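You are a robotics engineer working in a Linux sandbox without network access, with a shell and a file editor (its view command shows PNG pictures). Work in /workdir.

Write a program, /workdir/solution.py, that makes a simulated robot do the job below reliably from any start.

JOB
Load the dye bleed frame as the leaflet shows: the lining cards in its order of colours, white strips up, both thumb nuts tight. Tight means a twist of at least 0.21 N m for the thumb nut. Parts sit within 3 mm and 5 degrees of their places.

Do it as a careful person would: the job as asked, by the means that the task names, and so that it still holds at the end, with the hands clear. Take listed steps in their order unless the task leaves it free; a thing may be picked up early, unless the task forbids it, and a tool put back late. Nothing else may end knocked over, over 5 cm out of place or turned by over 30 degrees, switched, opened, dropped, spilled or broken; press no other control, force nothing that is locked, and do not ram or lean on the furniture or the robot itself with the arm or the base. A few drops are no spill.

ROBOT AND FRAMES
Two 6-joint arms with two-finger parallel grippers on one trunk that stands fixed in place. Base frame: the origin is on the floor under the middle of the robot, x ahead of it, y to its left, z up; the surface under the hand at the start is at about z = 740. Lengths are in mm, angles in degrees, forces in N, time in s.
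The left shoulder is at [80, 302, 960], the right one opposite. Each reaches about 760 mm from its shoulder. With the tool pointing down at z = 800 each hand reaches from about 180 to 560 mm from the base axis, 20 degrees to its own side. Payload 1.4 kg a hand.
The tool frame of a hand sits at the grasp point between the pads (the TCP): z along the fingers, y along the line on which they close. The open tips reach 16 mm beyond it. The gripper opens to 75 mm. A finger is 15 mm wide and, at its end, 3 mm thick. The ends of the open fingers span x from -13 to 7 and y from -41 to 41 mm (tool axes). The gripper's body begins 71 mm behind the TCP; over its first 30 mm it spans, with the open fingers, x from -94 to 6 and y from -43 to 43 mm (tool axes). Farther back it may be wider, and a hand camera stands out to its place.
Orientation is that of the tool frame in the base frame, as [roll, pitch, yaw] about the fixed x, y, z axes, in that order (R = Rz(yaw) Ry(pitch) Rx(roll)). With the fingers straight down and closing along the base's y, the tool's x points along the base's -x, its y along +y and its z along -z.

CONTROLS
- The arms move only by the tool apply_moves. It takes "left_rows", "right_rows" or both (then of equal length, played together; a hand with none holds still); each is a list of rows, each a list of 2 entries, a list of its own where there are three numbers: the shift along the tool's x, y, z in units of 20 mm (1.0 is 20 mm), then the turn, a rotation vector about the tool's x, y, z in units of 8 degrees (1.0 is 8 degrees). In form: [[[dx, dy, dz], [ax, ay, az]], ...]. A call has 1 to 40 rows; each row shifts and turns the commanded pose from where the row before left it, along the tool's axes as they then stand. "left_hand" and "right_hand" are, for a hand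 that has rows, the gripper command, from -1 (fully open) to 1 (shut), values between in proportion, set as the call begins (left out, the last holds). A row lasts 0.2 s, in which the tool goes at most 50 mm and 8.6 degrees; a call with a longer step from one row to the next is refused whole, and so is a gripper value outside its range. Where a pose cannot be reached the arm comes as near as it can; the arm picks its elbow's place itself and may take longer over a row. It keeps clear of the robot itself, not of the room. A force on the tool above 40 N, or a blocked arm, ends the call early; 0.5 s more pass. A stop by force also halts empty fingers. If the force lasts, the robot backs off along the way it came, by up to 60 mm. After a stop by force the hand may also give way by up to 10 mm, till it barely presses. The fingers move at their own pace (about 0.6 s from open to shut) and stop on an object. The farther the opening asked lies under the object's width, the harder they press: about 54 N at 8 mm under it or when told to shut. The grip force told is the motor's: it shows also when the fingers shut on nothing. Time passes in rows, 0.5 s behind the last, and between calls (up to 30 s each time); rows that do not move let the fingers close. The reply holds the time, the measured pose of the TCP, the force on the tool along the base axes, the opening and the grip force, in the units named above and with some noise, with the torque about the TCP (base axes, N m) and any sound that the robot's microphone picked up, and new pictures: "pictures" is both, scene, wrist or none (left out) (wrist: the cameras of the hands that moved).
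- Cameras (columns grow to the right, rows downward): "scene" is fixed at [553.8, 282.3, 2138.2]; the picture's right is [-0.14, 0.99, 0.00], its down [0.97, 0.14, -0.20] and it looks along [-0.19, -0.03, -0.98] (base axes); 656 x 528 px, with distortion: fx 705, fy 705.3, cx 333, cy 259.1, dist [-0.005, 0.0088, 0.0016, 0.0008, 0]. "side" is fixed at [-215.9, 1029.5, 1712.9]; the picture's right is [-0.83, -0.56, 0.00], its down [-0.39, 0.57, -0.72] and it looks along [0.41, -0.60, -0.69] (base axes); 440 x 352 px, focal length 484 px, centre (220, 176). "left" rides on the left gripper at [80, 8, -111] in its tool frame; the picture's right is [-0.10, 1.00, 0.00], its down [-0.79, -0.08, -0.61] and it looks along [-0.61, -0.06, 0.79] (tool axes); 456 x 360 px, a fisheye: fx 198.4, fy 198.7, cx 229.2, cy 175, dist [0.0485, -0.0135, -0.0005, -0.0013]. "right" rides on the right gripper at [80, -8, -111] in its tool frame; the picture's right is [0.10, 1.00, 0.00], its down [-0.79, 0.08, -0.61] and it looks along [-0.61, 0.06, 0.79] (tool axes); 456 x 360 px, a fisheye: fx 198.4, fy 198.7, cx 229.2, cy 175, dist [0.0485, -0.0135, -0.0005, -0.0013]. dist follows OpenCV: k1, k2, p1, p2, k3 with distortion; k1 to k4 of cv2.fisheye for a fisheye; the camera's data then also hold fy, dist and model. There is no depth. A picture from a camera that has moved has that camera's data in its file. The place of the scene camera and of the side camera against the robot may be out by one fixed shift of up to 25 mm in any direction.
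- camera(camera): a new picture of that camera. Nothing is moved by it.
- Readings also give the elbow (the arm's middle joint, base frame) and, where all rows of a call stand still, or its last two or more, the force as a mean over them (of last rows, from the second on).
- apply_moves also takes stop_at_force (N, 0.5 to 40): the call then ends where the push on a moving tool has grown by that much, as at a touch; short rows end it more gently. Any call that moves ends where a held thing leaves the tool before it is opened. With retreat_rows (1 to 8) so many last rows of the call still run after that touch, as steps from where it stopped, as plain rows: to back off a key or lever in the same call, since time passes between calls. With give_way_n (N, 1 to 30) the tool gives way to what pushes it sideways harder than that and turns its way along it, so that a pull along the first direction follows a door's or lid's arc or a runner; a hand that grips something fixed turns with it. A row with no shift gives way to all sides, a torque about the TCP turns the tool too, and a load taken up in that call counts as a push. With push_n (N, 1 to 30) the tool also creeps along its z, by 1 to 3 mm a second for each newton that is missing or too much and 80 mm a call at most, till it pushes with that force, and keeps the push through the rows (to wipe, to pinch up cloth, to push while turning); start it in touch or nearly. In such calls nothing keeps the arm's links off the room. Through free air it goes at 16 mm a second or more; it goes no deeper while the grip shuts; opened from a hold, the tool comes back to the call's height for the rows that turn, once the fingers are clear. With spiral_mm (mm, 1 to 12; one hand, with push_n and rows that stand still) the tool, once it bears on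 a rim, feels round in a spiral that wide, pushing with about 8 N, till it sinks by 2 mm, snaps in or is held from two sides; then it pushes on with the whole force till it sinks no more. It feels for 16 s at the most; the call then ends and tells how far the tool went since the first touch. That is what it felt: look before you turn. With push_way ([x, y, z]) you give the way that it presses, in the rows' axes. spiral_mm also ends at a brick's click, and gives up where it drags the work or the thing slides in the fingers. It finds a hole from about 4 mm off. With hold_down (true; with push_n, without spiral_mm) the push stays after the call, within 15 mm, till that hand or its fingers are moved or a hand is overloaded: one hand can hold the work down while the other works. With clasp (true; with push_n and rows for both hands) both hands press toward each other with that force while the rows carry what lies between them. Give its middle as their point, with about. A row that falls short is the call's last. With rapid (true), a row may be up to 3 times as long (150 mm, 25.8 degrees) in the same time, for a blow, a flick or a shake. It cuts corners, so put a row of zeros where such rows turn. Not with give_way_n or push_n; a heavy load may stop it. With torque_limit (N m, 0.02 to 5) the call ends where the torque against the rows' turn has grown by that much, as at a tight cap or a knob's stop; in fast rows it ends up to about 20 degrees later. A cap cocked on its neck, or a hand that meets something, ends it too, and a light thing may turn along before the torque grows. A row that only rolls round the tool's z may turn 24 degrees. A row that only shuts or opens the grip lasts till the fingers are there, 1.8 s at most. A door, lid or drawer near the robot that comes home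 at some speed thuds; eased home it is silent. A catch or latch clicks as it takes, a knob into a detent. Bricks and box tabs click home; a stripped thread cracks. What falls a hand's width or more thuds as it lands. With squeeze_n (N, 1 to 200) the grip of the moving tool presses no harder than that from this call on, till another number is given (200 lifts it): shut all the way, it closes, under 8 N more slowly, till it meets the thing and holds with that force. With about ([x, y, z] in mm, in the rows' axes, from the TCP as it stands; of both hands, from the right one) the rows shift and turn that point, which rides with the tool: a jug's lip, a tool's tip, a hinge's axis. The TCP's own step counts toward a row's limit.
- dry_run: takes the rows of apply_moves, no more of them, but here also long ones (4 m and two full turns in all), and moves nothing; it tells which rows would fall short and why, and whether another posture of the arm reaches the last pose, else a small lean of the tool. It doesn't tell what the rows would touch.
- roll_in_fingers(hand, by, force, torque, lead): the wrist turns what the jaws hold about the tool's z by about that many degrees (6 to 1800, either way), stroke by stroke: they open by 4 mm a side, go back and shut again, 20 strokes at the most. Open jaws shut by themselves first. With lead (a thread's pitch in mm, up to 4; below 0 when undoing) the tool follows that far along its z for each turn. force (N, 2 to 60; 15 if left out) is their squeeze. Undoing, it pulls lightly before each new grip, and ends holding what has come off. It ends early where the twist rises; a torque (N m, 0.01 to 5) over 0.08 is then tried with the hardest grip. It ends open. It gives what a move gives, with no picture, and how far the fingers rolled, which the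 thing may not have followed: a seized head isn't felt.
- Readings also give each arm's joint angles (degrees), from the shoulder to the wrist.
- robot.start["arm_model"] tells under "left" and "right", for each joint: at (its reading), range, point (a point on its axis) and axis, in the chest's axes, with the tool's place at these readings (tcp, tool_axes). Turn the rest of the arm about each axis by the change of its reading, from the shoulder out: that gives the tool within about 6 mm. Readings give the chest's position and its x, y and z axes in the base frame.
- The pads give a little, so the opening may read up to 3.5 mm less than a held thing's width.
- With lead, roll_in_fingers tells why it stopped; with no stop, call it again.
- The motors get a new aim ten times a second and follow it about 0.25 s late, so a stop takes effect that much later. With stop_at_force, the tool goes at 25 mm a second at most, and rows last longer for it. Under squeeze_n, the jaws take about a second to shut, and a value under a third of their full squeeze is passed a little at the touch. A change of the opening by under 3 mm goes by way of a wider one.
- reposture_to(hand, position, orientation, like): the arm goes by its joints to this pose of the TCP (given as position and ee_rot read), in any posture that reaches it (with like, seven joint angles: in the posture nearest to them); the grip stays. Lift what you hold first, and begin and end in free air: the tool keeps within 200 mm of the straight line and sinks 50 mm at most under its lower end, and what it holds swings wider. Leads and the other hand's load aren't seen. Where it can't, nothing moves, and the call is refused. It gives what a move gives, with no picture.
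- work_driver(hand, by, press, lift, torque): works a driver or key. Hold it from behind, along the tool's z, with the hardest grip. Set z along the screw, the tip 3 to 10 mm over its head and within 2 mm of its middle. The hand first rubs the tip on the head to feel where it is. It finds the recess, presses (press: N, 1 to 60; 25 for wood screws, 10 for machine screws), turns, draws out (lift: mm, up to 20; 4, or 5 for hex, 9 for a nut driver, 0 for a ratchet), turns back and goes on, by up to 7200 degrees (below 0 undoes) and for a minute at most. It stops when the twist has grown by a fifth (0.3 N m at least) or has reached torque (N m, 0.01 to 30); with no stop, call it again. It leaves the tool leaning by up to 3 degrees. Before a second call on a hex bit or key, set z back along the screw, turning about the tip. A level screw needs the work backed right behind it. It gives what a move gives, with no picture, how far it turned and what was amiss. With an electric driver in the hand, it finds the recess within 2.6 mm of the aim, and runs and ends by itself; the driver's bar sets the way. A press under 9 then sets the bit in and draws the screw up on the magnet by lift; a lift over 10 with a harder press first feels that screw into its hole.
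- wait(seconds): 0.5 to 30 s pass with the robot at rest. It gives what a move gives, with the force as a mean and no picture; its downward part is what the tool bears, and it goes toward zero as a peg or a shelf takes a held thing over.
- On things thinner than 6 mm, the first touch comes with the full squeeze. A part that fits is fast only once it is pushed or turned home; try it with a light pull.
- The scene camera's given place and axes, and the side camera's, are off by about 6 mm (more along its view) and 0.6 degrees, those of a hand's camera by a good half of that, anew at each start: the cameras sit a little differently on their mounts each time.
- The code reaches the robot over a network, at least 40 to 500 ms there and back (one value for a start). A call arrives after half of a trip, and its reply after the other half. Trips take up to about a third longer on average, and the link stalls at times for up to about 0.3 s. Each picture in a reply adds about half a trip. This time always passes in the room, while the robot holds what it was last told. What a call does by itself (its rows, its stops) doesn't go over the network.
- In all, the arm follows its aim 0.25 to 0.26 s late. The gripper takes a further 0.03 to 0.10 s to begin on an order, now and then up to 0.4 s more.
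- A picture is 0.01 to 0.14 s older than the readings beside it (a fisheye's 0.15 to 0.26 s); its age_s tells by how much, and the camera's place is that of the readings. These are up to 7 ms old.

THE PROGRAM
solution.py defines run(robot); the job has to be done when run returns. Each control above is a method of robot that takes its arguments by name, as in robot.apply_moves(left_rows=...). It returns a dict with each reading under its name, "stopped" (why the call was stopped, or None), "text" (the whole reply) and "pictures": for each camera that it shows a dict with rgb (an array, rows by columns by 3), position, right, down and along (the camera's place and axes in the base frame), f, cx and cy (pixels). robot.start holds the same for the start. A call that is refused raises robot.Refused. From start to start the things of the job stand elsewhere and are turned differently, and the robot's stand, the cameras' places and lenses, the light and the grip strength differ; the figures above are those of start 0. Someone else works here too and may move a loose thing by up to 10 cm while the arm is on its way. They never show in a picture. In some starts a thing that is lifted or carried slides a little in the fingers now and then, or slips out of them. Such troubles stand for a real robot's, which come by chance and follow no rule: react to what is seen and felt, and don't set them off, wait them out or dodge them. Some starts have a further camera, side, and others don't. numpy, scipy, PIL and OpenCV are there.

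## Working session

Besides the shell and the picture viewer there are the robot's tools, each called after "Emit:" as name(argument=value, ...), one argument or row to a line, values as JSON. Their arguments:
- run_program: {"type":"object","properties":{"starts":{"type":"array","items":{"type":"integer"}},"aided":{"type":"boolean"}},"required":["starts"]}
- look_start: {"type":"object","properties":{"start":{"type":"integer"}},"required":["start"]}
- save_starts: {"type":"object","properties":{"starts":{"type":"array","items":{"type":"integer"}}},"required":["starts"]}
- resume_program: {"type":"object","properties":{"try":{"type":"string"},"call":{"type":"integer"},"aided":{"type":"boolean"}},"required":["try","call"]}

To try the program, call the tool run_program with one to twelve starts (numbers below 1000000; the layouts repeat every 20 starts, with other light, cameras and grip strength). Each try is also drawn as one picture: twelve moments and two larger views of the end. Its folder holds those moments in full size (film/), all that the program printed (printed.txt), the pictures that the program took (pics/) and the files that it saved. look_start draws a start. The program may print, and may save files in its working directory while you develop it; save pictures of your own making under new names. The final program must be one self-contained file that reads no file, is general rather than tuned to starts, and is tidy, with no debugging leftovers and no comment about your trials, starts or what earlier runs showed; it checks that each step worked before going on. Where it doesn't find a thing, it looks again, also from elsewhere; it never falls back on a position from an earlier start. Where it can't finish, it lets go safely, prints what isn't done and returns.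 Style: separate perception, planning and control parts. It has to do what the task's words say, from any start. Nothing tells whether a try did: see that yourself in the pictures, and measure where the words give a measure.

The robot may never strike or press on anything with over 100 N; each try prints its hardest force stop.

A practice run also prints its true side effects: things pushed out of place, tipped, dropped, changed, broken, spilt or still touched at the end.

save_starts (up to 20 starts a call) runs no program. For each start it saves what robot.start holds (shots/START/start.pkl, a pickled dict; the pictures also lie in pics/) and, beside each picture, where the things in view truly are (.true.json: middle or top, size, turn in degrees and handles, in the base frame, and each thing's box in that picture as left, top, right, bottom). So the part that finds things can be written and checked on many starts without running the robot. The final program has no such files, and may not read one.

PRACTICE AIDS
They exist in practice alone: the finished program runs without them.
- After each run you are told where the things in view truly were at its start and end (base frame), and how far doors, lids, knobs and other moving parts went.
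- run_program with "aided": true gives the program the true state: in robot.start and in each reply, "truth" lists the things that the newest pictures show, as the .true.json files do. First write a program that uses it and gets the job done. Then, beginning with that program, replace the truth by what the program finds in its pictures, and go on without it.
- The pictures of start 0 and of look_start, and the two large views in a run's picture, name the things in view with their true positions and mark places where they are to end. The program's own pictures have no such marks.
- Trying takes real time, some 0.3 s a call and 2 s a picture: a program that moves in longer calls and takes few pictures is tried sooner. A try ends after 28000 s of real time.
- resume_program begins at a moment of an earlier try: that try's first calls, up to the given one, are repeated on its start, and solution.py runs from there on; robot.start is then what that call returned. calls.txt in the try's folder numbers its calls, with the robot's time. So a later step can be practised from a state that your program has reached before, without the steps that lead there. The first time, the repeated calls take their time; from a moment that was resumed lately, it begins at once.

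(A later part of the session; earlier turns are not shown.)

```bash
cd /workdir && cat src/20_arm_model.py src/50_planning.py
```

```text
# ======================================================================================
# The robot's build. The right arm is the mirror image of the left one.
# ======================================================================================

MIRROR = np.diag([1.0, -1.0, 1.0, 1.0])
JOINT_LOW = np.array([-148.0, -88.0, 2.0, -88.0, 2.0, -118.0])
JOINT_HIGH = np.array([173.0, 118.0, 175.0, 88.0, 178.0, 118.0])
SHOULDER = np.array([60.0, 300.0, 960.0])
SHOULDER_OFFSET, UPPER_ARM, FOREARM, FOREARM_BEND, WRIST_LINK = 20.0, 264.0, 252.24, 13.76, 74.0
WRIST_IN_TOOL = np.array([-44.0, 0.0, -166.3])
HAND_AXES = turn(y=90)
FULL_OPENING = 75.0

# A finger's outline as its camera sees it: x, distance outside the pad, z (tool axes).
FINGER_OUTLINE = np.array([[8.86, 19.85, -49.0], [8.49, 6.32, -15.58], [7.48, 2.15, 12.81],
                           [6.67, -0.46, 12.98], [-4.8, -0.39, 13.37], [-21.52, -0.28, -7.0],
                           [-42.71, 1.36, -30.0]])
FINGER_ROOT = np.array([[-70.0, 2.0, -50.0], [-40.0, 0.0, -75.0], [9.0, 25.0, -75.0]])


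def mirrored(side, pose):
    return pose if side == "left" else MIRROR @ pose @ MIRROR


def camera_mount(side):
    """The hand camera's nominal pose in the tool frame."""
    mount = shift(80.5, 7.9, -111.5) @ turn(-28.44, -31.39, 91.77)
    return mount if side == "left" else MIRROR @ mount @ np.diag([-1.0, 1.0, 1.0, 1.0])


def forward(side, joints):
    """The tool's pose for six joint angles."""
    pan, lift, elbow, pitch, swing, roll = joints
    pose = (shift(*SHOULDER) @ turn(z=-pan) @ shift(x=SHOULDER_OFFSET) @ turn(y=lift)
            @ shift(z=UPPER_ARM) @ turn(y=elbow - FOREARM_BEND) @ shift(z=FOREARM)
            @ turn(y=pitch + FOREARM_BEND - 90) @ shift(x=WRIST_LINK) @ turn(z=swing - 90)
            @ turn(x=-roll) @ HAND_AXES @ shift(*-WRIST_IN_TOOL))
    return mirrored(side, pose)


def inverse(side, pose):
    """The joint angles for a tool pose; beyond reach, those of the stretched arm."""
    pose = mirrored(side, pose)
    wrist = apply(pose, WRIST_IN_TOOL) - SHOULDER
    azimuth = np.degrees(np.arctan2(wrist[1], wrist[0]))
    in_plane = turn(z=-azimuth) @ pose
    along = in_plane[:3, 2]
    swing = np.degrees(np.arcsin(np.clip(along[1], -1, 1)))
    dip = np.arctan2(-along[2], along[0])
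    rest = turn(z=-swing) @ turn(y=-np.degrees(dip)) @ in_plane @ HAND_AXES.T
    roll = -np.degrees(np.arctan2(rest[2, 1], rest[1, 1]))
    out = np.hypot(wrist[0], wrist[1]) - SHOULDER_OFFSET - WRIST_LINK * np.cos(dip)
    up = wrist[2] + WRIST_LINK * np.sin(dip)
    bend = np.arccos(np.clip((out ** 2 + up ** 2 - UPPER_ARM ** 2 - FOREARM ** 2)
                             / (2 * UPPER_ARM * FOREARM), -1, 1))
    lift = np.degrees(np.arctan2(out, up)
                      - np.arctan2(FOREARM * np.sin(bend), UPPER_ARM + FOREARM * np.cos(bend)))
    elbow = np.degrees(bend) + FOREARM_BEND
    return np.array([-azimuth, lift, elbow, np.degrees(dip) - lift - elbow + 90, swing + 90, roll])


def joint_margin(joints):
    """How far the arm is from its joints' stops and from being stretched out (degrees)."""
    stretch = (joints[2] - FOREARM_BEND - 14.0) / 2
    return min(stretch, np.min(joints - JOINT_LOW), np.min(JOINT_HIGH - joints))


def joint_effects(side, joints, point):
    """Shift of a point that rides with the tool, and the tool's turn, per degree of each joint."""
    pose = forward(side, joints)
    columns = []
    for step in 0.01 * np.eye(6):
        change = forward(side, joints + step) @ inv(pose)
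        columns.append(np.r_[apply(change, point) - point, as_step(change)[3:]] / 0.01)
    return np.array(columns).T


# ======================================================================================
# Planning: grips, placements, viewpoints and routes that are within reach and clear of things.
# Options are compared by their cost; an option that cannot be done costs infinitely much.
# ======================================================================================

LEAST_MARGIN, LEAST_GAP, ROUTE_GAP = 1.5, 1.0, 15.0
FINGERTIP = 15.7
LEAN_COSTS = {lean: (abs(lean - 14) / 22) ** 3 for lean in range(-10, 41, 5)}
TRAY_SHIFT = 42.0
PARKED = np.array([-85.0, -5.0, 100.0, 75.0, 90.0, 0.0])
SURROUNDINGS = [([Block(1500, 4000, BENCH - 30, BENCH, x=950), Block(256, 874, 783, 848, x=51)]
                 + [Rod(45, 848, 1020, SHOULDER[0], sign * SHOULDER[1]) for sign in (1, -1)], np.eye(4))]


class Handling:
    """How a kind of part is gripped: the fingertips' height over its underside, the most that it may
    be tilted sideways while it is put in, the squeeze, and the choice of leans and of places along it."""

    def __init__(self, tips, most_tilt=0.0, squeeze=200.0, leans=None, offsets=(0.0,)):
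        self.tips, self.most_tilt, self.squeeze = tips, most_tilt, squeeze
        self.leans, self.offsets = leans or LEAN_COSTS, offsets


HANDLING = {PIN: Handling(39.0), PLATE: Handling(-1.5, 10.0), TOP_PLATE: Handling(0.0, 8.0), WASHER: Handling(-2.5),
            NUT: Handling(6.5), RAIL: Handling(2.0), PIN_BY_ENDS: Handling(0.5),
            FALLEN_PIN: Handling(0.5, leans={-36: 1.5, -15: 1, 0: 0.3, 15: 0, 30: 0.3, 38: 1, 43: 0},
                                 offsets=(-18.0, 0.0, 18.0)),
            **{card: Handling(-3.0, 10.0, squeeze=8.0) for card in CARDS.values()}}


class Gate:
    """A height at which a part's underside passes into something, and its corners that must pass."""

    def __init__(self, height, along=0.0, across=0.0):
        self.height, self.across = height, across
        self.corners = np.array([(x, y, 0.0) for x in (along, -along) for y in (across, -across)])


class Slot:
    """A part's seat on the base, and the gates on its way there."""

    def __init__(self, kind, place, height, gates):
        self.kind, self.seat, self.gates = kind, shift(*place, height), gates


def assembly(colours):
    """The slots in the order in which the leaflet fills them."""
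    slots, height = [Slot(PIN, hole, HOLE_FLOOR, [Gate(DECK)]) for hole in HOLES], DECK
    between_studs, between_pins = Gate(STUD_TOP, STUDS[0][0]), Gate(PIN_TOP, HOLES[0][0], PLATE.width / 2)
    for kind in [layer for colour in colours for layer in (PLATE, CARDS[colour])] + [PLATE]:
        slots.append(Slot(kind, (0, 0), height, [between_studs, between_pins]))
        height += kind.face
    slots.append(Slot(TOP_PLATE, (0, 0), height, [between_studs]))
    for kind, beneath in ((WASHER, TOP_PLATE), (NUT, WASHER)):
        height += beneath.face
        slots += [Slot(kind, stud, height, [Gate(STUD_TOP)]) for stud in STUDS]
    return slots


@functools.lru_cache
def hand_spheres(opening):
    """The hand as rows (x, y, z, radius) in the tool frame."""
    levels = [-71.0, -49.0, -30.0, -15.6, -7.0, 12.8, FINGERTIP]
    back, front, thick = [-94, -68.6, -42.7, -29.4, -21.5, -5.3, -4.6], [9, 9, 8.7, 8.5, 8.2, 7.5, 5.8], [25, 20, 12, 6.3, 5.4, 3, 3]
    finger = []
    for z in np.r_[FINGERTIP:-40:-3.5, -45:-71:-6]:
        xs, ys = (np.linspace(start, end, int((end - start) / (4 if z > -40 else 8)) + 2) for start, end in (
            (np.interp(z, levels, back), np.interp(z, levels, front)), (0.0, np.interp(z, levels, thick))))
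        finger += [(x, opening / 2 + y, z, 0) for x in xs for y in ys if x in xs[[0, -1]] or y in ys[[0, -1]]]
    body = [(x, y, -85, 14) for x in range(-84, 0, 16) for y in span(32, 16)]
    wrist = [(WRIST_IN_TOOL[0], 0, z, 38) for z in range(-120, -260, -25)]
    camera = [(x, 0, -122, 14) for x in range(0, 70, 14)] + [(86, 0, -116, 22)]
    return np.vstack([finger, np.multiply(finger, [1, -1, 1, 1]), body, wrist, camera])


def part_spheres(kind):
    body = kind.solids[0]
    if kind.is_round:
        return np.array([(0, 0, z, body.radius) for z in np.linspace(min(body.radius, kind.face / 2), kind.face, 8)])
    return (grid(*body.high[:2], 7.0).reshape(-1, 3) + body.top / 2 * UP)[:, [0, 1, 2, 2]]


def moved_spheres(pose, spheres):
    return np.c_[apply(pose, spheres[:, :3]), spheres[:, 3]]


def fingertips(opening):
    return np.array([(x, sign * (opening / 2 + 1.5), FINGERTIP) for x in (5.8, -4.6) for sign in (1, -1)])


def opening_for(kind):
    return min(FULL_OPENING, kind.width + 15)


class Obstacles:
    """The solids of some shapes and of the robot's surroundings, in the base frame."""

    def __init__(self, shapes):
        solids = [(solid, pose) for group, pose in SURROUNDINGS + shapes for solid in group if solid.planes is not None]
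        corners = [apply(pose, solid.corners()) for solid, pose in solids]
        self.low, self.high = np.array([c.min(axis=0) for c in corners]), np.array([c.max(axis=0) for c in corners])
        self.planes = [(solid.planes * [1, 1, 1, -1]) @ inv(pose) for solid, pose in solids]

    def gap(self, spheres, pose, above=-np.inf, enough=25.0):
        """The least distance from the spheres to the solids that reach above some height."""
        points, radii = apply(pose, spheres[:, :3]).T.copy(), spheres[:, 3]
        low, high = (points - radii).min(axis=1) - enough, (points + radii).max(axis=1) + enough
        near = np.all((self.low < high) & (self.high > low), axis=1) & (self.high[:, 2] > above)
        return min([enough] + [((self.planes[index][:, :3] @ points + self.planes[index][:, 3:]).max(axis=0) - radii).min()
                               for index in np.flatnonzero(near)])


def strain(arm, poses):
    """The cost of working near the ends of the arm's reach."""
    margin = min(joint_margin(arm.calibration.joints(pose)) for pose in poses)
    return 4 / margin if margin > LEAST_MARGIN else np.inf


def tightness(obstacles, tool, opening, doubt=0.0):
    """The cost of bringing the hand near to things, other than those beneath its fingertips."""
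    gap = obstacles.gap(hand_spheres(opening), tool, apply(tool, fingertips(opening))[:, 2].min() + 0.6) - doubt
    return 5 / gap if gap > LEAST_GAP else np.inf


def cheapest(options, further, patience=np.inf):
    """The best of (cost, option) pairs; `further` gives an option's remaining cost and its plan."""
    best = np.inf, None
    for cost, option in sorted(options, key=lambda pair: pair[0]):
        if cost >= best[0] or patience <= 0:
            break
        more, plan = further(*option)
        patience -= more < np.inf
        if cost + more < best[0]:
            best = cost + more, plan
    return best


def yaws_for(kind):
    return np.arange(0.0, 360.0, kind.period or 15.0)


def grip_on(kind, lean, offset=0.0, side=0.0):
    """The tool's pose in the frame of a part that it grips."""
    attitude = pointing(0, lean, side)
    tips = apply(attitude, fingertips(kind.width))[:, 2]
    middle = apply(attitude, [1 + 0.07 * lean, 0, FINGERTIP - 3])
    return shift(offset - middle[0], -middle[1], HANDLING[kind].tips - max(tips[::2].min(), tips[1::2].min())) @ attitude


class Grasp:
    """A way to pick a thing up: the turn of its frame, and the tool's pose in the turned frame."""

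    def __init__(self, yaw, grip):
        self.yaw, self.grip = yaw, grip

    def tool(self, thing, world):
        """The tool's pose, and by how much it had to be raised to keep the fingertips off the floor."""
        tool = thing.pose @ turn(z=self.yaw) @ self.grip
        tips, floor = self.footing(tool, thing, world)
        rise = max(0.0, np.max(BENCH + floor - tips[:, 2]))
        return shift(z=rise) @ tool, rise

    @staticmethod
    def footing(tool, thing, world):
        """The fingertips, shut and open, and the height of the floor beneath them."""
        tips = apply(tool, np.vstack([fingertips(thing.kind.width), fingertips(opening_for(thing.kind))]))
        return tips, floor_under(tips, world.shapes_near(thing), height_of(thing.pose) + 2)


@functools.lru_cache
def grips_for(kind, plain):
    """Rows (cost, grip, the part's pose in the tool frame if the grip had no sideways tilt)."""
    leans, offsets, sides = HANDLING[kind].leans, HANDLING[kind].offsets, [0.0]
    if kind in LAYERS and not plain:
        offsets, sides = span(8, 8), span(12, 2)
    return [(leans[lean] + abs(offset) / 30 + abs(side) / 8 + (side / 7) ** 2,
             grip_on(kind, lean, offset, side), inv(grip_on(kind, lean, offset)))
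            for lean, offset, side in itertools.product(leans, offsets, sides)]


def remembered(cost):
    """A function of a pose that is worked out once for each pose."""
    known = functools.lru_cache(None)(lambda numbers: cost(np.reshape(numbers, (4, 4))))
    return lambda pose: known(tuple(pose.ravel()))


def plan_grasp(arm, thing, world, onward=lambda held: 0.0, plain=False, obstacles=None):
    """The best grasp, given the `onward` cost of a part's pose in the tool frame: (cost, grasp)."""
    kind, obstacles = thing.kind, obstacles or Obstacles(world.shapes(but=thing))

    def further(grasp):
        tool = thing.pose @ turn(z=grasp.yaw) @ grasp.grip
        cost = strain(arm, [tool, shift(z=22) @ tool])
        if cost < np.inf:
            tool, rise = grasp.tool(thing, world)
            overlap = kind.face - HANDLING[kind].tips - rise
            cost += 3 / overlap if overlap > 2.2 else np.inf
            cost += 3 * (rise > 0 and np.ptp(grasp.footing(tool, thing, world)[1]) > 1)
            cost += max(tightness(obstacles, tool, opening) for opening in (kind.width, opening_for(kind)))
        return cost, grasp

    return cheapest([(cost + onward(held), (Grasp(yaw, grip),)) for cost, grip, held in grips_for(kind, plain)
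                     for yaw in yaws_for(kind)], further)


class Placement:
    """A way to put a held part in: its attitude on the seat, and the height of its release."""

    def __init__(self, attitude, drop):
        self.attitude, self.drop = attitude, drop


def plan_placement(arm, kind, held, seat, rise, obstacles, most=0.0):
    """The best placement of a part that comes down from `rise` mm above, tilted by so much at most."""
    options = []
    lowest = np.vstack([apply(inv(held), fingertips(kind.width))] + [solid.corners() for solid in kind.solids])
    for yaw, side in itertools.product(yaws_for(kind), span(most, 2)):
        attitude = turn(z=yaw) @ turn(x=side)
        tool, drop = seat @ attitude @ inv(held), 0.5 - apply(attitude, lowest)[:, 2].min()
        cost = abs(side) / (most + 1) * 3 + strain(arm, [shift(z=drop) @ tool, shift(z=rise + drop) @ tool])
        options.append((cost, (attitude, tool, drop)))

    def further(attitude, tool, least):
        return cheapest([(0.15 * extra, (least + extra,)) for extra in (0, 2, 4, 6, 8, 11)],
                        lambda drop: (tightness(obstacles, shift(z=drop) @ tool, kind.width + 8), Placement(attitude, drop)))

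    return cheapest(options, further)


def plan_filling(arm, slot, held, world, obstacles):
    seat = world.base.pose @ slot.seat
    return plan_placement(arm, slot.kind, held, seat, slot.gates[0].height + 6 - height_of(seat),
                          obstacles, HANDLING[slot.kind].most_tilt)


def filling_cost(arm, slot, kind, world):
    """The cost of filling a slot with a kind of part, as a function of its pose in the tool frame."""
    obstacles = Obstacles(world.shapes())

    def cost(held):
        if kind is FALLEN_PIN and abs(inv(held)[0, 3]) < 10:
            return np.inf
        return plan_filling(arm, slot, stood_up(held) if kind is FALLEN_PIN else held, world, obstacles)[0]

    return remembered(cost)


def distance_from(arm, pose):
    return norm(pose[:2, 3] - mirrored(arm.side, shift(*SHOULDER))[:2, 3])


def resting_places(kind, world, carrier, taker, onward, count=25):
    """Free places on the bench or on rails from which `taker` can go on with a part: (cost, (seat,))."""
    obstacles, body = Obstacles(world.shapes()), part_spheres(kind)
    spots = [(shift(*point), np.arange(0.0, 180.0, 180.0 if kind.is_round else 22.5), 1.0)
             for point in (BENCH_MIDDLE + grid(*BENCH_EXTENT, 20.0)).reshape(-1, 3)
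             if depth_within(world.outline, point) > kind.solids[0].reach + 12]
    spots += [(tray.pose @ shift(along, row, RAIL_TOP), [0.0], 0.0) for tray in world.trays for row in TRAY_ROWS
              for along in span(92 - kind.solids[0].reach, 20) if tray.kind is TRAY and kind in LAYERS]
    options, places = [], []
    for spot_pose, yaws, cost in spots:
        far = np.array([distance_from(arm, spot_pose) for arm in (carrier, taker)])
        if far.max() < 630 and obstacles.gap(body[:1] * 0 + [0, 0, 2, kind.width / 2], spot_pose, spot_pose[2, 3] + 1) > 8:
            options += [(cost + np.sum(((far - 360) / 170) ** 4), spot_pose @ turn(z=yaw)) for yaw in yaws]
    for cost, seat in sorted(options, key=lambda option: option[0]):
        room = obstacles.gap(body, seat, seat[2, 3] + 1)
        if room > 8 and len(places) < count:
            cost += 12 / room + plan_grasp(taker, Thing(kind, seat), world, onward, True, obstacles)[0]
            places += [(cost, (seat,))] * bool(cost < np.inf)
    return places


def plan_rest(arm, kind, held, places, obstacles):
    """Where and how to put a held part down: (cost, (seat, placement))."""
    def further(seat):
        cost, placement = plan_placement(arm, kind, held, seat, 15, obstacles)
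        return cost, (seat, placement)

    return cheapest(places, further, patience=6)


class Relay:
    """A way to take a part to one of some places, gripped as a `kind` whose frame is `turned`."""

    def __init__(self, carrier, thing, world, places, kind, turned):
        self.carrier, self.kind, self.pose = carrier, kind, thing.pose @ turned
        self.places = [(cost, (seat @ turned,)) for cost, (seat,) in places]
        obstacles = Obstacles(world.shapes(but=thing))
        self.onward = remembered(lambda held: plan_rest(carrier, kind, held, self.places, obstacles)[0] / 2)
        self.cost = plan_grasp(carrier, Thing(kind, self.pose), world, self.onward, obstacles=obstacles)[0]


def plan_relay(carriers, taker, thing, world, onward):
    """The best way to take a part to where `taker` can pick it up well, or None."""
    ways = [(thing.kind, np.eye(4))] + [(PIN_BY_ENDS, turn(z=90))] * (thing.kind is FALLEN_PIN)
    relays = []
    for carrier in carriers:
        places = resting_places(thing.kind, world, carrier, taker, onward)
        relays += [Relay(carrier, thing, world, places, *way) for way in ways]
    best = min(relays, key=lambda relay: relay.cost)
    return best if best.cost < np.inf else None


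def plan_drawing(arm, tray, thing, world):
    """How to draw a tray nearer for the sake of a part on it: (cost, (rail, grasp, shift))."""
    riders = [tray] + world.lying_on(tray)
    others = Obstacles([shape for shape in world.shapes() if not any(shape[1] is rider.pose for rider in riders)])
    rim = np.insert(tray.kind.solids[0].outline(1000 * UP)[::4, :3], 3, 0, axis=1)
    inward = mirrored(arm.side, shift(*SHOULDER))[:2, 3] - thing.pose[:2, 3]
    for angle in (0, 15, -15, 30, -30, 45, -45):
        draw = shift(*apply(turn(z=angle), np.r_[TRAY_SHIFT * unit(inward), 0]))
        if others.gap(rim, draw @ tray.pose, BENCH + 1) > 6:
            break
    else:
        return np.inf, None

    def further(rail):
        cost, grasp = plan_grasp(arm, rail, world, plain=True)
        return cost + (strain(arm, [draw @ grasp.tool(rail, world)[0]]) if grasp else 0), (rail, grasp, draw)

    return cheapest([(np.hypot(along, across / 3) / 40, (Thing(RAIL, tray.pose @ shift(along, across, TRAY_FLOOR)),))
                     for along in span(75, 25) for across in RAILS], further)


def viewpoint(arm, target, yaw, lean, distance, obstacles):
    """Joint angles for a look at a point, tipped outward as far as reach requires; or None."""
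    outward = target[:2] - mirrored(arm.side, shift(*SHOULDER))[:2, 3]
    facing = shift(*target) @ turn(z=np.degrees(np.arctan2(outward[1], outward[0])))
    for tip in range(0, 55, 5):
        tool = facing @ turn(y=-tip) @ pointing(yaw, lean) @ shift(-10, 0, -distance)
        joints = arm.calibration.joints(tool)
        if joint_margin(joints) > 2 * LEAST_MARGIN and obstacles.gap(hand_spheres(FULL_OPENING), tool) > 20:
            return joints
    return None


def raised(arm, joints, rise):
    """Joint angles that lift the tool: straight up if it reaches there, else by the shoulder."""
    tool = arm.calibration.tool(joints)
    upright = arm.calibration.joints(shift(z=rise) @ tool)
    if joint_margin(upright) > min(LEAST_MARGIN, joint_margin(joints)) - 1e-3:
        return upright
    return joints + np.eye(6)[1] * rise / joint_effects(arm.side, joints, tool[:3, 3])[2, 1]


def plan_route(arm, goal, spheres, obstacles):
    """Joint angles, one for each row, that lead to the goal at the lowest level that is clear."""
    ends = [arm.joints, goal]
    tools = [arm.calibration.tool(joints) for joints in ends]
    heights = [np.min(apply(tool, spheres[:, :3])[:, 2] - spheres[:, 3]) - BENCH for tool in tools]
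    gaps = np.array([obstacles.gap(spheres, tool) for tool in tools])
    best_slack, best = -np.inf, None
    for level in (0, 40, 65, 90, 115, 145, 190, 250):
        first, last = (raised(arm, joints, max(0.0, level - height)) for joints, height in zip(ends, heights))
        path, slack = [], np.inf
        for start, end in ((ends[0], first), (first, last), (last, goal)):
            length = norm((arm.calibration.tool(end) - arm.calibration.tool(start))[:3, 3])
            path += list(np.linspace(start, end, int(np.ceil(max(length / 28, np.abs(end - start).max() / 5.5) - 0.01)) + 1)[1:])
        for joints in path[:-1]:
            tool = arm.calibration.tool(joints)
            wanted = np.min(gaps - 1.5 + 0.15 * norm([(tool - end)[:3, 3] for end in tools], axis=1))
            slack = min(slack, obstacles.gap(spheres, tool) - min(ROUTE_GAP, wanted))
            if slack < best_slack:
                break
        if slack > best_slack:
            best_slack, best = slack, path or [goal]
        if slack >= 0:
            break
    return best


def plan_stroke(arm, nut, world):
    """The best stroke about a nut with a given pose: (cost, (grip, first turn, last turn))."""
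    obstacles, strokes = Obstacles([world.leaflet.shape]), []
    for cost, grip, _ in grips_for(NUT, True):
        tools = [nut @ turn(z=yaw) @ grip for yaw in range(0, 360, 5)]
        costs = 2 * [strain(arm, [tool, shift(z=25) @ tool]) + tightness(obstacles, tool, opening_for(NUT), 5)
                     for tool in tools]
        strokes += [(cost + 60 / length + max(costs[last:last + length + 1]), (grip, 5.0 * (last + length), 5.0 * last))
                    for length in range(8, 41, 4) for last in range(len(tools))]
    return min(strokes, key=lambda stroke: stroke[0])
```

```bash
cd /workdir && cat src/60_control.py src/65_insertion.py
```

```text
# ======================================================================================
# Control: one arm, moved in true bench coordinates in spite of its joints' friction.
# ======================================================================================

ROW_SHIFT, ROW_TURN, MOST_ROWS = 20.0, 8.0, 40
STILL = [[0.0, 0.0, 0.0], [0.0, 0.0, 0.0]]
JOINT_SCATTER = np.array([0.07, 0.17, 0.22, 0.17, 0.12, 0.10])
JOINT_SETS = [np.array(moving) for moving in itertools.product([False, True], repeat=6) if any(moving)]


class Arm:
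    """Keeps track of the commanded pose and learns how far each joint trails its command.
    `load` is the part in the fingers, with its pose in the tool frame."""

    def __init__(self, robot, side):
        self.robot, self.side = robot, side
        self.calibration = Calibration(side)
        self.lead_up = np.array([0.21, 0.66, 0.40, 0.22, 0.24, 0.25])
        self.lead_down = np.array([-0.21, -0.90, -0.58, -0.36, -0.24, -0.25])
        self.read(robot.start)
        self.aim, self.aim_known = forward(side, self.joints), True
        self.load = None

    def read(self, reply):
        side = self.side
        pose = shift(*reply[side + "_position"])
        pose[:3, :3] = Rotation.from_euler("xyz", reply[side + "_ee_rot"], degrees=True).as_matrix()
        self.reply, self.joints = reply, inverse(side, pose)
        self.opening = reply[side + "_grip_width"]
        self.force = np.array(reply[side + "_contact_force"], float)
        self.moment = np.array(reply[side + "_moment"], float)

    @property
    def pose(self):
        return self.calibration.tool(self.joints)

    @property
    def load_shape(self):
        return self.load.kind.solids, self.pose @ self.load.pose

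    def shapes(self):
        """Rough boxes around the arm and its hand."""
        joints = [mirrored(self.side, shift(*SHOULDER))[:3, 3], self.reply[self.side + "_elbow"],
                  apply(self.pose, WRIST_IN_TOOL - WRIST_LINK * UP)]
        link = [Block(90, 90, -45, 45)]
        return ([(link, shift(*point)) for ends in zip(joints, joints[1:]) for point in np.linspace(*ends, 5)]
                + [([Block(140, 90, -265, -140, x=-60), Block(215, 115, -140, 15)], self.pose)])

    def spheres(self):
        hand = hand_spheres(3 * round(self.opening / 3))
        return np.vstack([hand, moved_spheres(self.load.pose, part_spheres(self.load.kind))]) if self.load else hand

    def is_parked(self):
        return np.abs(self.joints - PARKED).max() < 5

    def holds(self, kind):
        return -4 < self.opening - kind.width < 0.8

    def look(self):
        self.play([STILL], pictures="wrist")
        picture, mount = self.reply["pictures"][self.side], self.calibration.mount
        return View(picture, self.pose @ mount, hand_mask(picture, mount, self.opening))

    def watch_load(self, view, hidden_by=(), clear=False):
        """Checks how the load sits in the fingers. Only a `clear` view may refine what is known."""
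        if not self.holds(self.load.kind):
            raise Trouble(f"the {self.load.kind.name} has left the fingers")
        steady, slid = fit_held(view, self.load.kind, self.load_shape[1], hidden_by)
        if slid or (clear and steady.support > LEAST_SUPPORT):
            self.load.pose = inv(self.pose) @ (slid or steady).pose

    def rows_to(self, joints):
        """Rows that take the commanded pose to these joint angles, rounded as the robot rounds."""
        goal, rows = forward(self.side, joints.clip(JOINT_LOW + 0.3, JOINT_HIGH - 0.3)), []
        step = as_step(inv(self.aim) @ goal)
        for left in range(int(max(norm(step[:3]) / 48, norm(step[3:]) / 8.3)) + 1, 0, -1):
            step = as_step(inv(self.aim) @ goal) / left
            step = np.r_[step[:3].round(1), step[3:].round(2)]
            self.aim = self.aim @ motion(step)
            rows.append([(step[:3] / ROW_SHIFT).tolist(), (step[3:] / ROW_TURN).tolist()])
        return rows

    def play(self, rows, **options):
        for first in range(0, len(rows), MOST_ROWS):
            self.read(self.robot.apply_moves(**{self.side + "_rows": rows[first:first + MOST_ROWS]}, **options))
            if self.reply["stopped"]:
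                self.aim, self.aim_known = forward(self.side, self.joints), False
                raise Trouble(f"the {self.side} arm was stopped: {self.reply['stopped']}")

    def take_aim(self):
        """After a stop, makes the commanded pose known again. The hand must be in free air."""
        self.aim, self.aim_known = forward(self.side, self.joints + self.lead(0)), True
        self.read(self.robot.reposture_to(
            hand=self.side, position=self.aim[:3, 3].tolist(),
            orientation=Rotation.from_matrix(self.aim[:3, :3]).as_euler("xyz", degrees=True).tolist()))

    def lead(self, way):
        """By how much the command must lead joints that move up (1), down (-1) or stay (0)."""
        return (self.lead_up + self.lead_down) / 2 + way * (self.lead_up - self.lead_down) / 2

    def learn_lead(self, way):
        surprise = (inverse(self.side, self.aim) - self.joints - self.lead(way)).clip(-0.4, 0.4)
        surprise *= 0.12 * np.abs(way)
        self.lead_up += surprise * np.where(way > 0, 1.0, 0.4)
        self.lead_down += surprise * np.where(way < 0, 1.0, 0.4)

    def follow(self, path, in_touch=False):
        """Moves through joint angles, one row each."""
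        rows, trailing, start = [], self.joints, self.joints
        for joints in path:
            trailing = trailing.clip(joints - 0.12, joints + 0.12)
            way = (joints - trailing) / 0.12
            rows += self.rows_to(joints + self.lead(way))
        self.play(rows)
        if self.aim_known and not in_touch:
            self.learn_lead(np.sign(way) * (way * (joints - start) > 1.5))

    def glide(self, goal, stride=8.0, in_touch=False):
        """Moves the tool straight to a pose, by `stride` mm a row."""
        self.follow([self.calibration.joints(pose) for pose in straight(self.pose, goal, stride)], in_touch)

    def rise(self, height, stride=8.0):
        self.follow(np.linspace(self.joints, raised(self, self.joints, height), int(height / stride) + 2)[1:], True)

    def miss(self, goal, point):
        """What is left of the way to a pose: the shift of a point of the tool, and the turn."""
        return np.r_[apply(goal, point) - apply(self.pose, point), as_step(goal @ inv(self.pose))[3:]]

    def effects(self, point):
        return joint_effects(self.side, self.joints + self.calibration.offsets, apply(self.pose, point))

    def aiming_miss(self, goal, point, hover):
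        """The miss that would be left if the shoulder alone lowered the point to the pose, and
        the joints' effects on it. Its third entry is the miss of the height of hovering."""
        effects, along_dip = self.effects(point), np.eye(6)
        along_dip[:2, 2] = -effects[:2, 1] / effects[2, 1]
        return along_dip @ self.miss(goal, point) + [0, 0, hover, 0, 0, 0], along_dip @ effects

    def settle(self, goal, point, tolerance, hover=0.0, tries=10):
        """Brings a point of the tool to where the pose has it, moving as few joints as will do."""
        for attempt in range(tries + 1):
            miss, effects = self.aiming_miss(goal, point, hover)
            if within(miss / tolerance / (1 + 0.05 * attempt)):
                return True
            if attempt < tries:
                step = steadiest_step(effects / np.reshape(tolerance, (6, 1)), miss / tolerance)
                self.nudge(step)
        return False

    def nudge(self, step):
        goal = self.joints + step + self.lead(np.sign(step))
        self.play(self.rows_to((inverse(self.side, self.aim) + goal) / 2) + self.rows_to(goal))

    def dip(self, point, height):
        """Lowers a point of the tool to a height by the shoulder alone, which strays least."""
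        step = np.zeros(6)
        step[1] = (BENCH + height - apply(self.pose, point)[2]) / self.effects(point)[2, 1]
        self.follow([self.joints + share * step for share in (0.25, 0.5, 0.75, 1.0)], in_touch=True)

    def open(self, opening):
        self.play([STILL] * 2, **{self.side + "_hand": float(np.clip(1 - 2 * opening / FULL_OPENING, -1, 1))})

    def let_go(self):
        kind, self.load = self.load.kind, None
        self.open(kind.width + 10)

    def shut(self, squeeze):
        self.play([STILL] * 9, squeeze_n=squeeze, **{self.side + "_hand": 1.0})


def straight(start, goal, stride):
    shifted, turned = goal[:3, 3] - start[:3, 3], as_step(goal @ inv(start))[3:]
    count = int(max(norm(shifted) / stride, norm(turned) / min(7.0, stride / 2))) + 1
    return [shift(*(start[:3, 3] + share * shifted)) @ turn(*(share * turned)) @ shift(*-start[:3, 3]) @ start
            for share in np.arange(1, count + 1) / count]


def within(miss):
    """Whether a miss, in units of its tolerances, is small enough."""
    return max(norm(miss[:2]), abs(miss[2]), norm(miss[3:5]), abs(miss[5])) < 1


def steadiest_step(effects, miss):
    """The joint step that leaves the least miss, counting the scatter of every joint it moves."""
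    scatter = np.square(effects * JOINT_SCATTER).sum(axis=0)
    best_cost, best = np.inf, None
    for moving in JOINT_SETS:
        step = np.zeros(6)
        used = effects[:, moving]
        step[moving] = np.linalg.solve(used.T @ used + 0.02 * np.eye(moving.sum()), used.T @ miss)
        cost = np.square(miss - effects @ step).sum() + scatter[moving].sum()
        if cost < best_cost:
            best_cost, best = cost, step
    return best



# ======================================================================================
# Control: leading a held part down to its seat, under the eye of the hand's camera.
# ======================================================================================

FINE, LOOSE = np.array([0.55, 0.55, 2.0, 1.5, 1.5, 1.0]), np.array([1.0, 1.0, 1.5, 1.5, 1.5, 1.5])
HOVER = 3.0


class Insertion:
    """`deck` is the base's pose as the hand last saw it; heights are those of the part's underside
    over the base's foot. `bias` shifts the aim along the direction that the camera judges worst."""

    def __init__(self, world, arm, slot, placement, bias):
        self.world, self.arm, self.slot, self.placement = world, arm, slot, placement
        self.deck, self.bias, self.planned_grip = world.base.pose, bias, arm.load.pose
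        self.clear_height = slot.gates[0].height + 6

    def tool(self, height):
        part = self.deck @ shift(*self.slot.seat[:2, 3], height) @ self.placement.attitude @ shift(x=self.bias)
        return part @ inv(self.arm.load.pose)

    def part(self):
        """The held part's pose on the base."""
        return inv(self.deck) @ self.arm.load_shape[1]

    def watch(self, doubt=5.0, clear=False):
        arm, view = self.arm, self.arm.look()
        if not arm.holds(self.slot.kind):
            raise Trouble(f"the {self.slot.kind.name} has left the fingers")
        self.deck = self.world.locate_base(view, doubt, [arm.load_shape])
        if self.slot.kind is not PIN:
            arm.watch_load(view, self.world.posts(self.deck), clear)
        elif clear:
            arm.watch_load(view.against([(MOUTHS, self.deck)]), self.world.posts(self.deck), clear)

    def has_swung(self):
        return norm(as_step(inv(self.planned_grip) @ self.arm.load.pose)[3:]) > 9

    def lead_down(self):
        """Takes the part as far down as the fingers go; tells whether it got there."""
        return all(self.enter(gate) for gate in self.slot.gates) and (self.slot.kind is NUT or self.lower())

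    def align(self, height):
        """Holds the part just over a height, so that a dip of the shoulder brings it there."""
        arm, failures = self.arm, 0
        arm.glide(self.tool(height + HOVER + 0.5), 5)
        for _ in range(5):
            self.watch()
            goal, point = self.tool(height), arm.load.pose[:3, 3]
            if failures > 1 or self.has_swung() or within(arm.aiming_miss(goal, point, HOVER)[0] / (1.4 * FINE)):
                break
            failures += not arm.settle(goal, point, FINE, HOVER)

    def enter(self, gate):
        arm = self.arm
        slack = gate.across * np.sin(np.radians(tilt_of(self.placement.attitude)))
        self.align(gate.height + slack)
        if self.has_swung():
            return False
        arm.dip(arm.load.pose[:3, 3], height_of(self.deck) + gate.height + slack - 3.5)
        arm.glide(self.tool(gate.height - slack - 7), 1.5, in_touch=True)
        self.watch()
        excess = self.excess(gate)
        if self.slot.kind is PIN and excess > -2:
            arm.load.pose = arm.load.pose @ shift(z=-excess)
        return excess < -2 and not self.has_swung()

    def excess(self, gate):
        """How far the highest of the corners that must pass is still above the gate."""
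        return apply(self.part(), gate.corners)[:, 2].max() - gate.height

    def lower(self):
        arm, slot = self.arm, self.slot
        height = slot.seat[2, 3] + (-1.0 if slot.kind is PIN else self.placement.drop)
        arm.glide(self.tool(height), 3, in_touch=True)
        for press in (0, 3):
            if self.part()[2, 3] > height + 3:
                arm.dip(arm.load.pose[:3, 3], height_of(self.deck) + height - press)
        self.watch()
        return self.part()[2, 3] < height + (9 if slot.kind is PIN else 5) and not self.has_swung()

    def withdraw(self):
        self.arm.rise(max(5.0, self.clear_height + 8 - self.part()[2, 3]), 4)

    def release(self):
        clear = self.tool(self.clear_height)
        self.arm.let_go()
        self.arm.glide(clear, 6, in_touch=True)


# ======================================================================================
# Control: screwing a thumb nut down, with a look and a new grip before each stroke.
# ======================================================================================

RISING_TWIST, FIRM_TWIST, TIGHT_TWIST = 0.17, 0.30, 0.46
MOST_STROKES = 70


class Screwing:
    """`nut` is the nut's pose as the hand last saw it; a stroke turns it from `first` to `last`."""

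    def __init__(self, world, arm, slot):
        self.world, self.arm, self.slot = world, arm, slot
        self.deck = world.base.pose
        self.nut = self.deck @ slot.seat @ shift(z=5)
        cost, (self.grip, self.first, self.last) = plan_stroke(arm, self.nut, world)
        if cost == np.inf:
            raise Trouble("the thumb nut cannot be turned where it is")

    def tool(self, yaw, press=0.0):
        return self.nut @ shift(z=-press) @ turn(z=yaw) @ self.grip

    def swing(self, first, last, press=0.0):
        yaws = np.linspace(first, last, int(abs(last - first) / 7.5) + 2)[1:]
        self.arm.follow([self.arm.calibration.joints(self.tool(yaw, press)) for yaw in yaws], in_touch=True)

    def left_to_go(self):
        return (inv(self.deck @ self.slot.seat) @ self.nut)[2, 3]

    def watch(self, view, expected):
        found = fit_seated(view, NUT, expected, [(SHANKS, self.deck)])
        if found.support < 0.4:
            raise Trouble("the thumb nut is not on its stud")
        self.nut = shift(*(found.pose - self.deck)[:3, 3]) @ self.deck

    def descend(self):
        """Brings the open fingers from above the nut to its sides."""
        view = self.arm.look()
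        self.deck = self.world.locate_base(view, 120)
        self.watch(view, self.deck @ self.slot.seat)
        self.arm.glide(self.tool(self.first, -18), 6)
        self.arm.glide(self.tool(self.first), 5, in_touch=True)

    def take_hold(self):
        self.watch(self.arm.look(), self.nut @ shift(z=-2))
        self.arm.settle(self.tool(self.first), inv(self.grip)[:3, 3], LOOSE, tries=4)
        self.arm.shut(HANDLING[NUT].squeeze)
        if not self.arm.holds(NUT):
            raise Trouble("the fingers missed the thumb nut")

    def stroke(self, twist):
        """Turns the nut clockwise, the more slowly the more it resists, and lets go.
        Gives the turn at the end, and whether the nut was firm there."""
        yaw, firm_for = self.first, 0.0
        while yaw > self.last and twist < TIGHT_TWIST and firm_for < 40:
            step = min(yaw - self.last, 2.5 if twist >= RISING_TWIST else 20.0 if self.left_to_go() < 4 else 100.0)
            self.swing(yaw, yaw - step, 2.0)
            yaw, twist = yaw - step, self.arm.moment[2]
            firm_for = (firm_for + min(step, 2.5)) * (twist >= FIRM_TWIST)
        eased = yaw + 2 * (twist > RISING_TWIST)
        self.swing(eased, eased)
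        self.arm.open(opening_for(NUT))
        return yaw, twist >= TIGHT_TWIST or firm_for >= 40

    def tighten(self):
        """Goes on until the nut is firm in two strokes running."""
        was_firm = False
        for _ in range(MOST_STROKES):
            self.take_hold()
            yaw, is_firm = self.stroke(RISING_TWIST * was_firm)
            if was_firm and is_firm:
                self.arm.rise(25)
                if self.left_to_go() > 6:
                    raise Trouble("the thumb nut jams above its seat")
                return
            was_firm = is_firm
            self.swing(yaw, self.first)
        raise Trouble("the thumb nut does not get tight")
```

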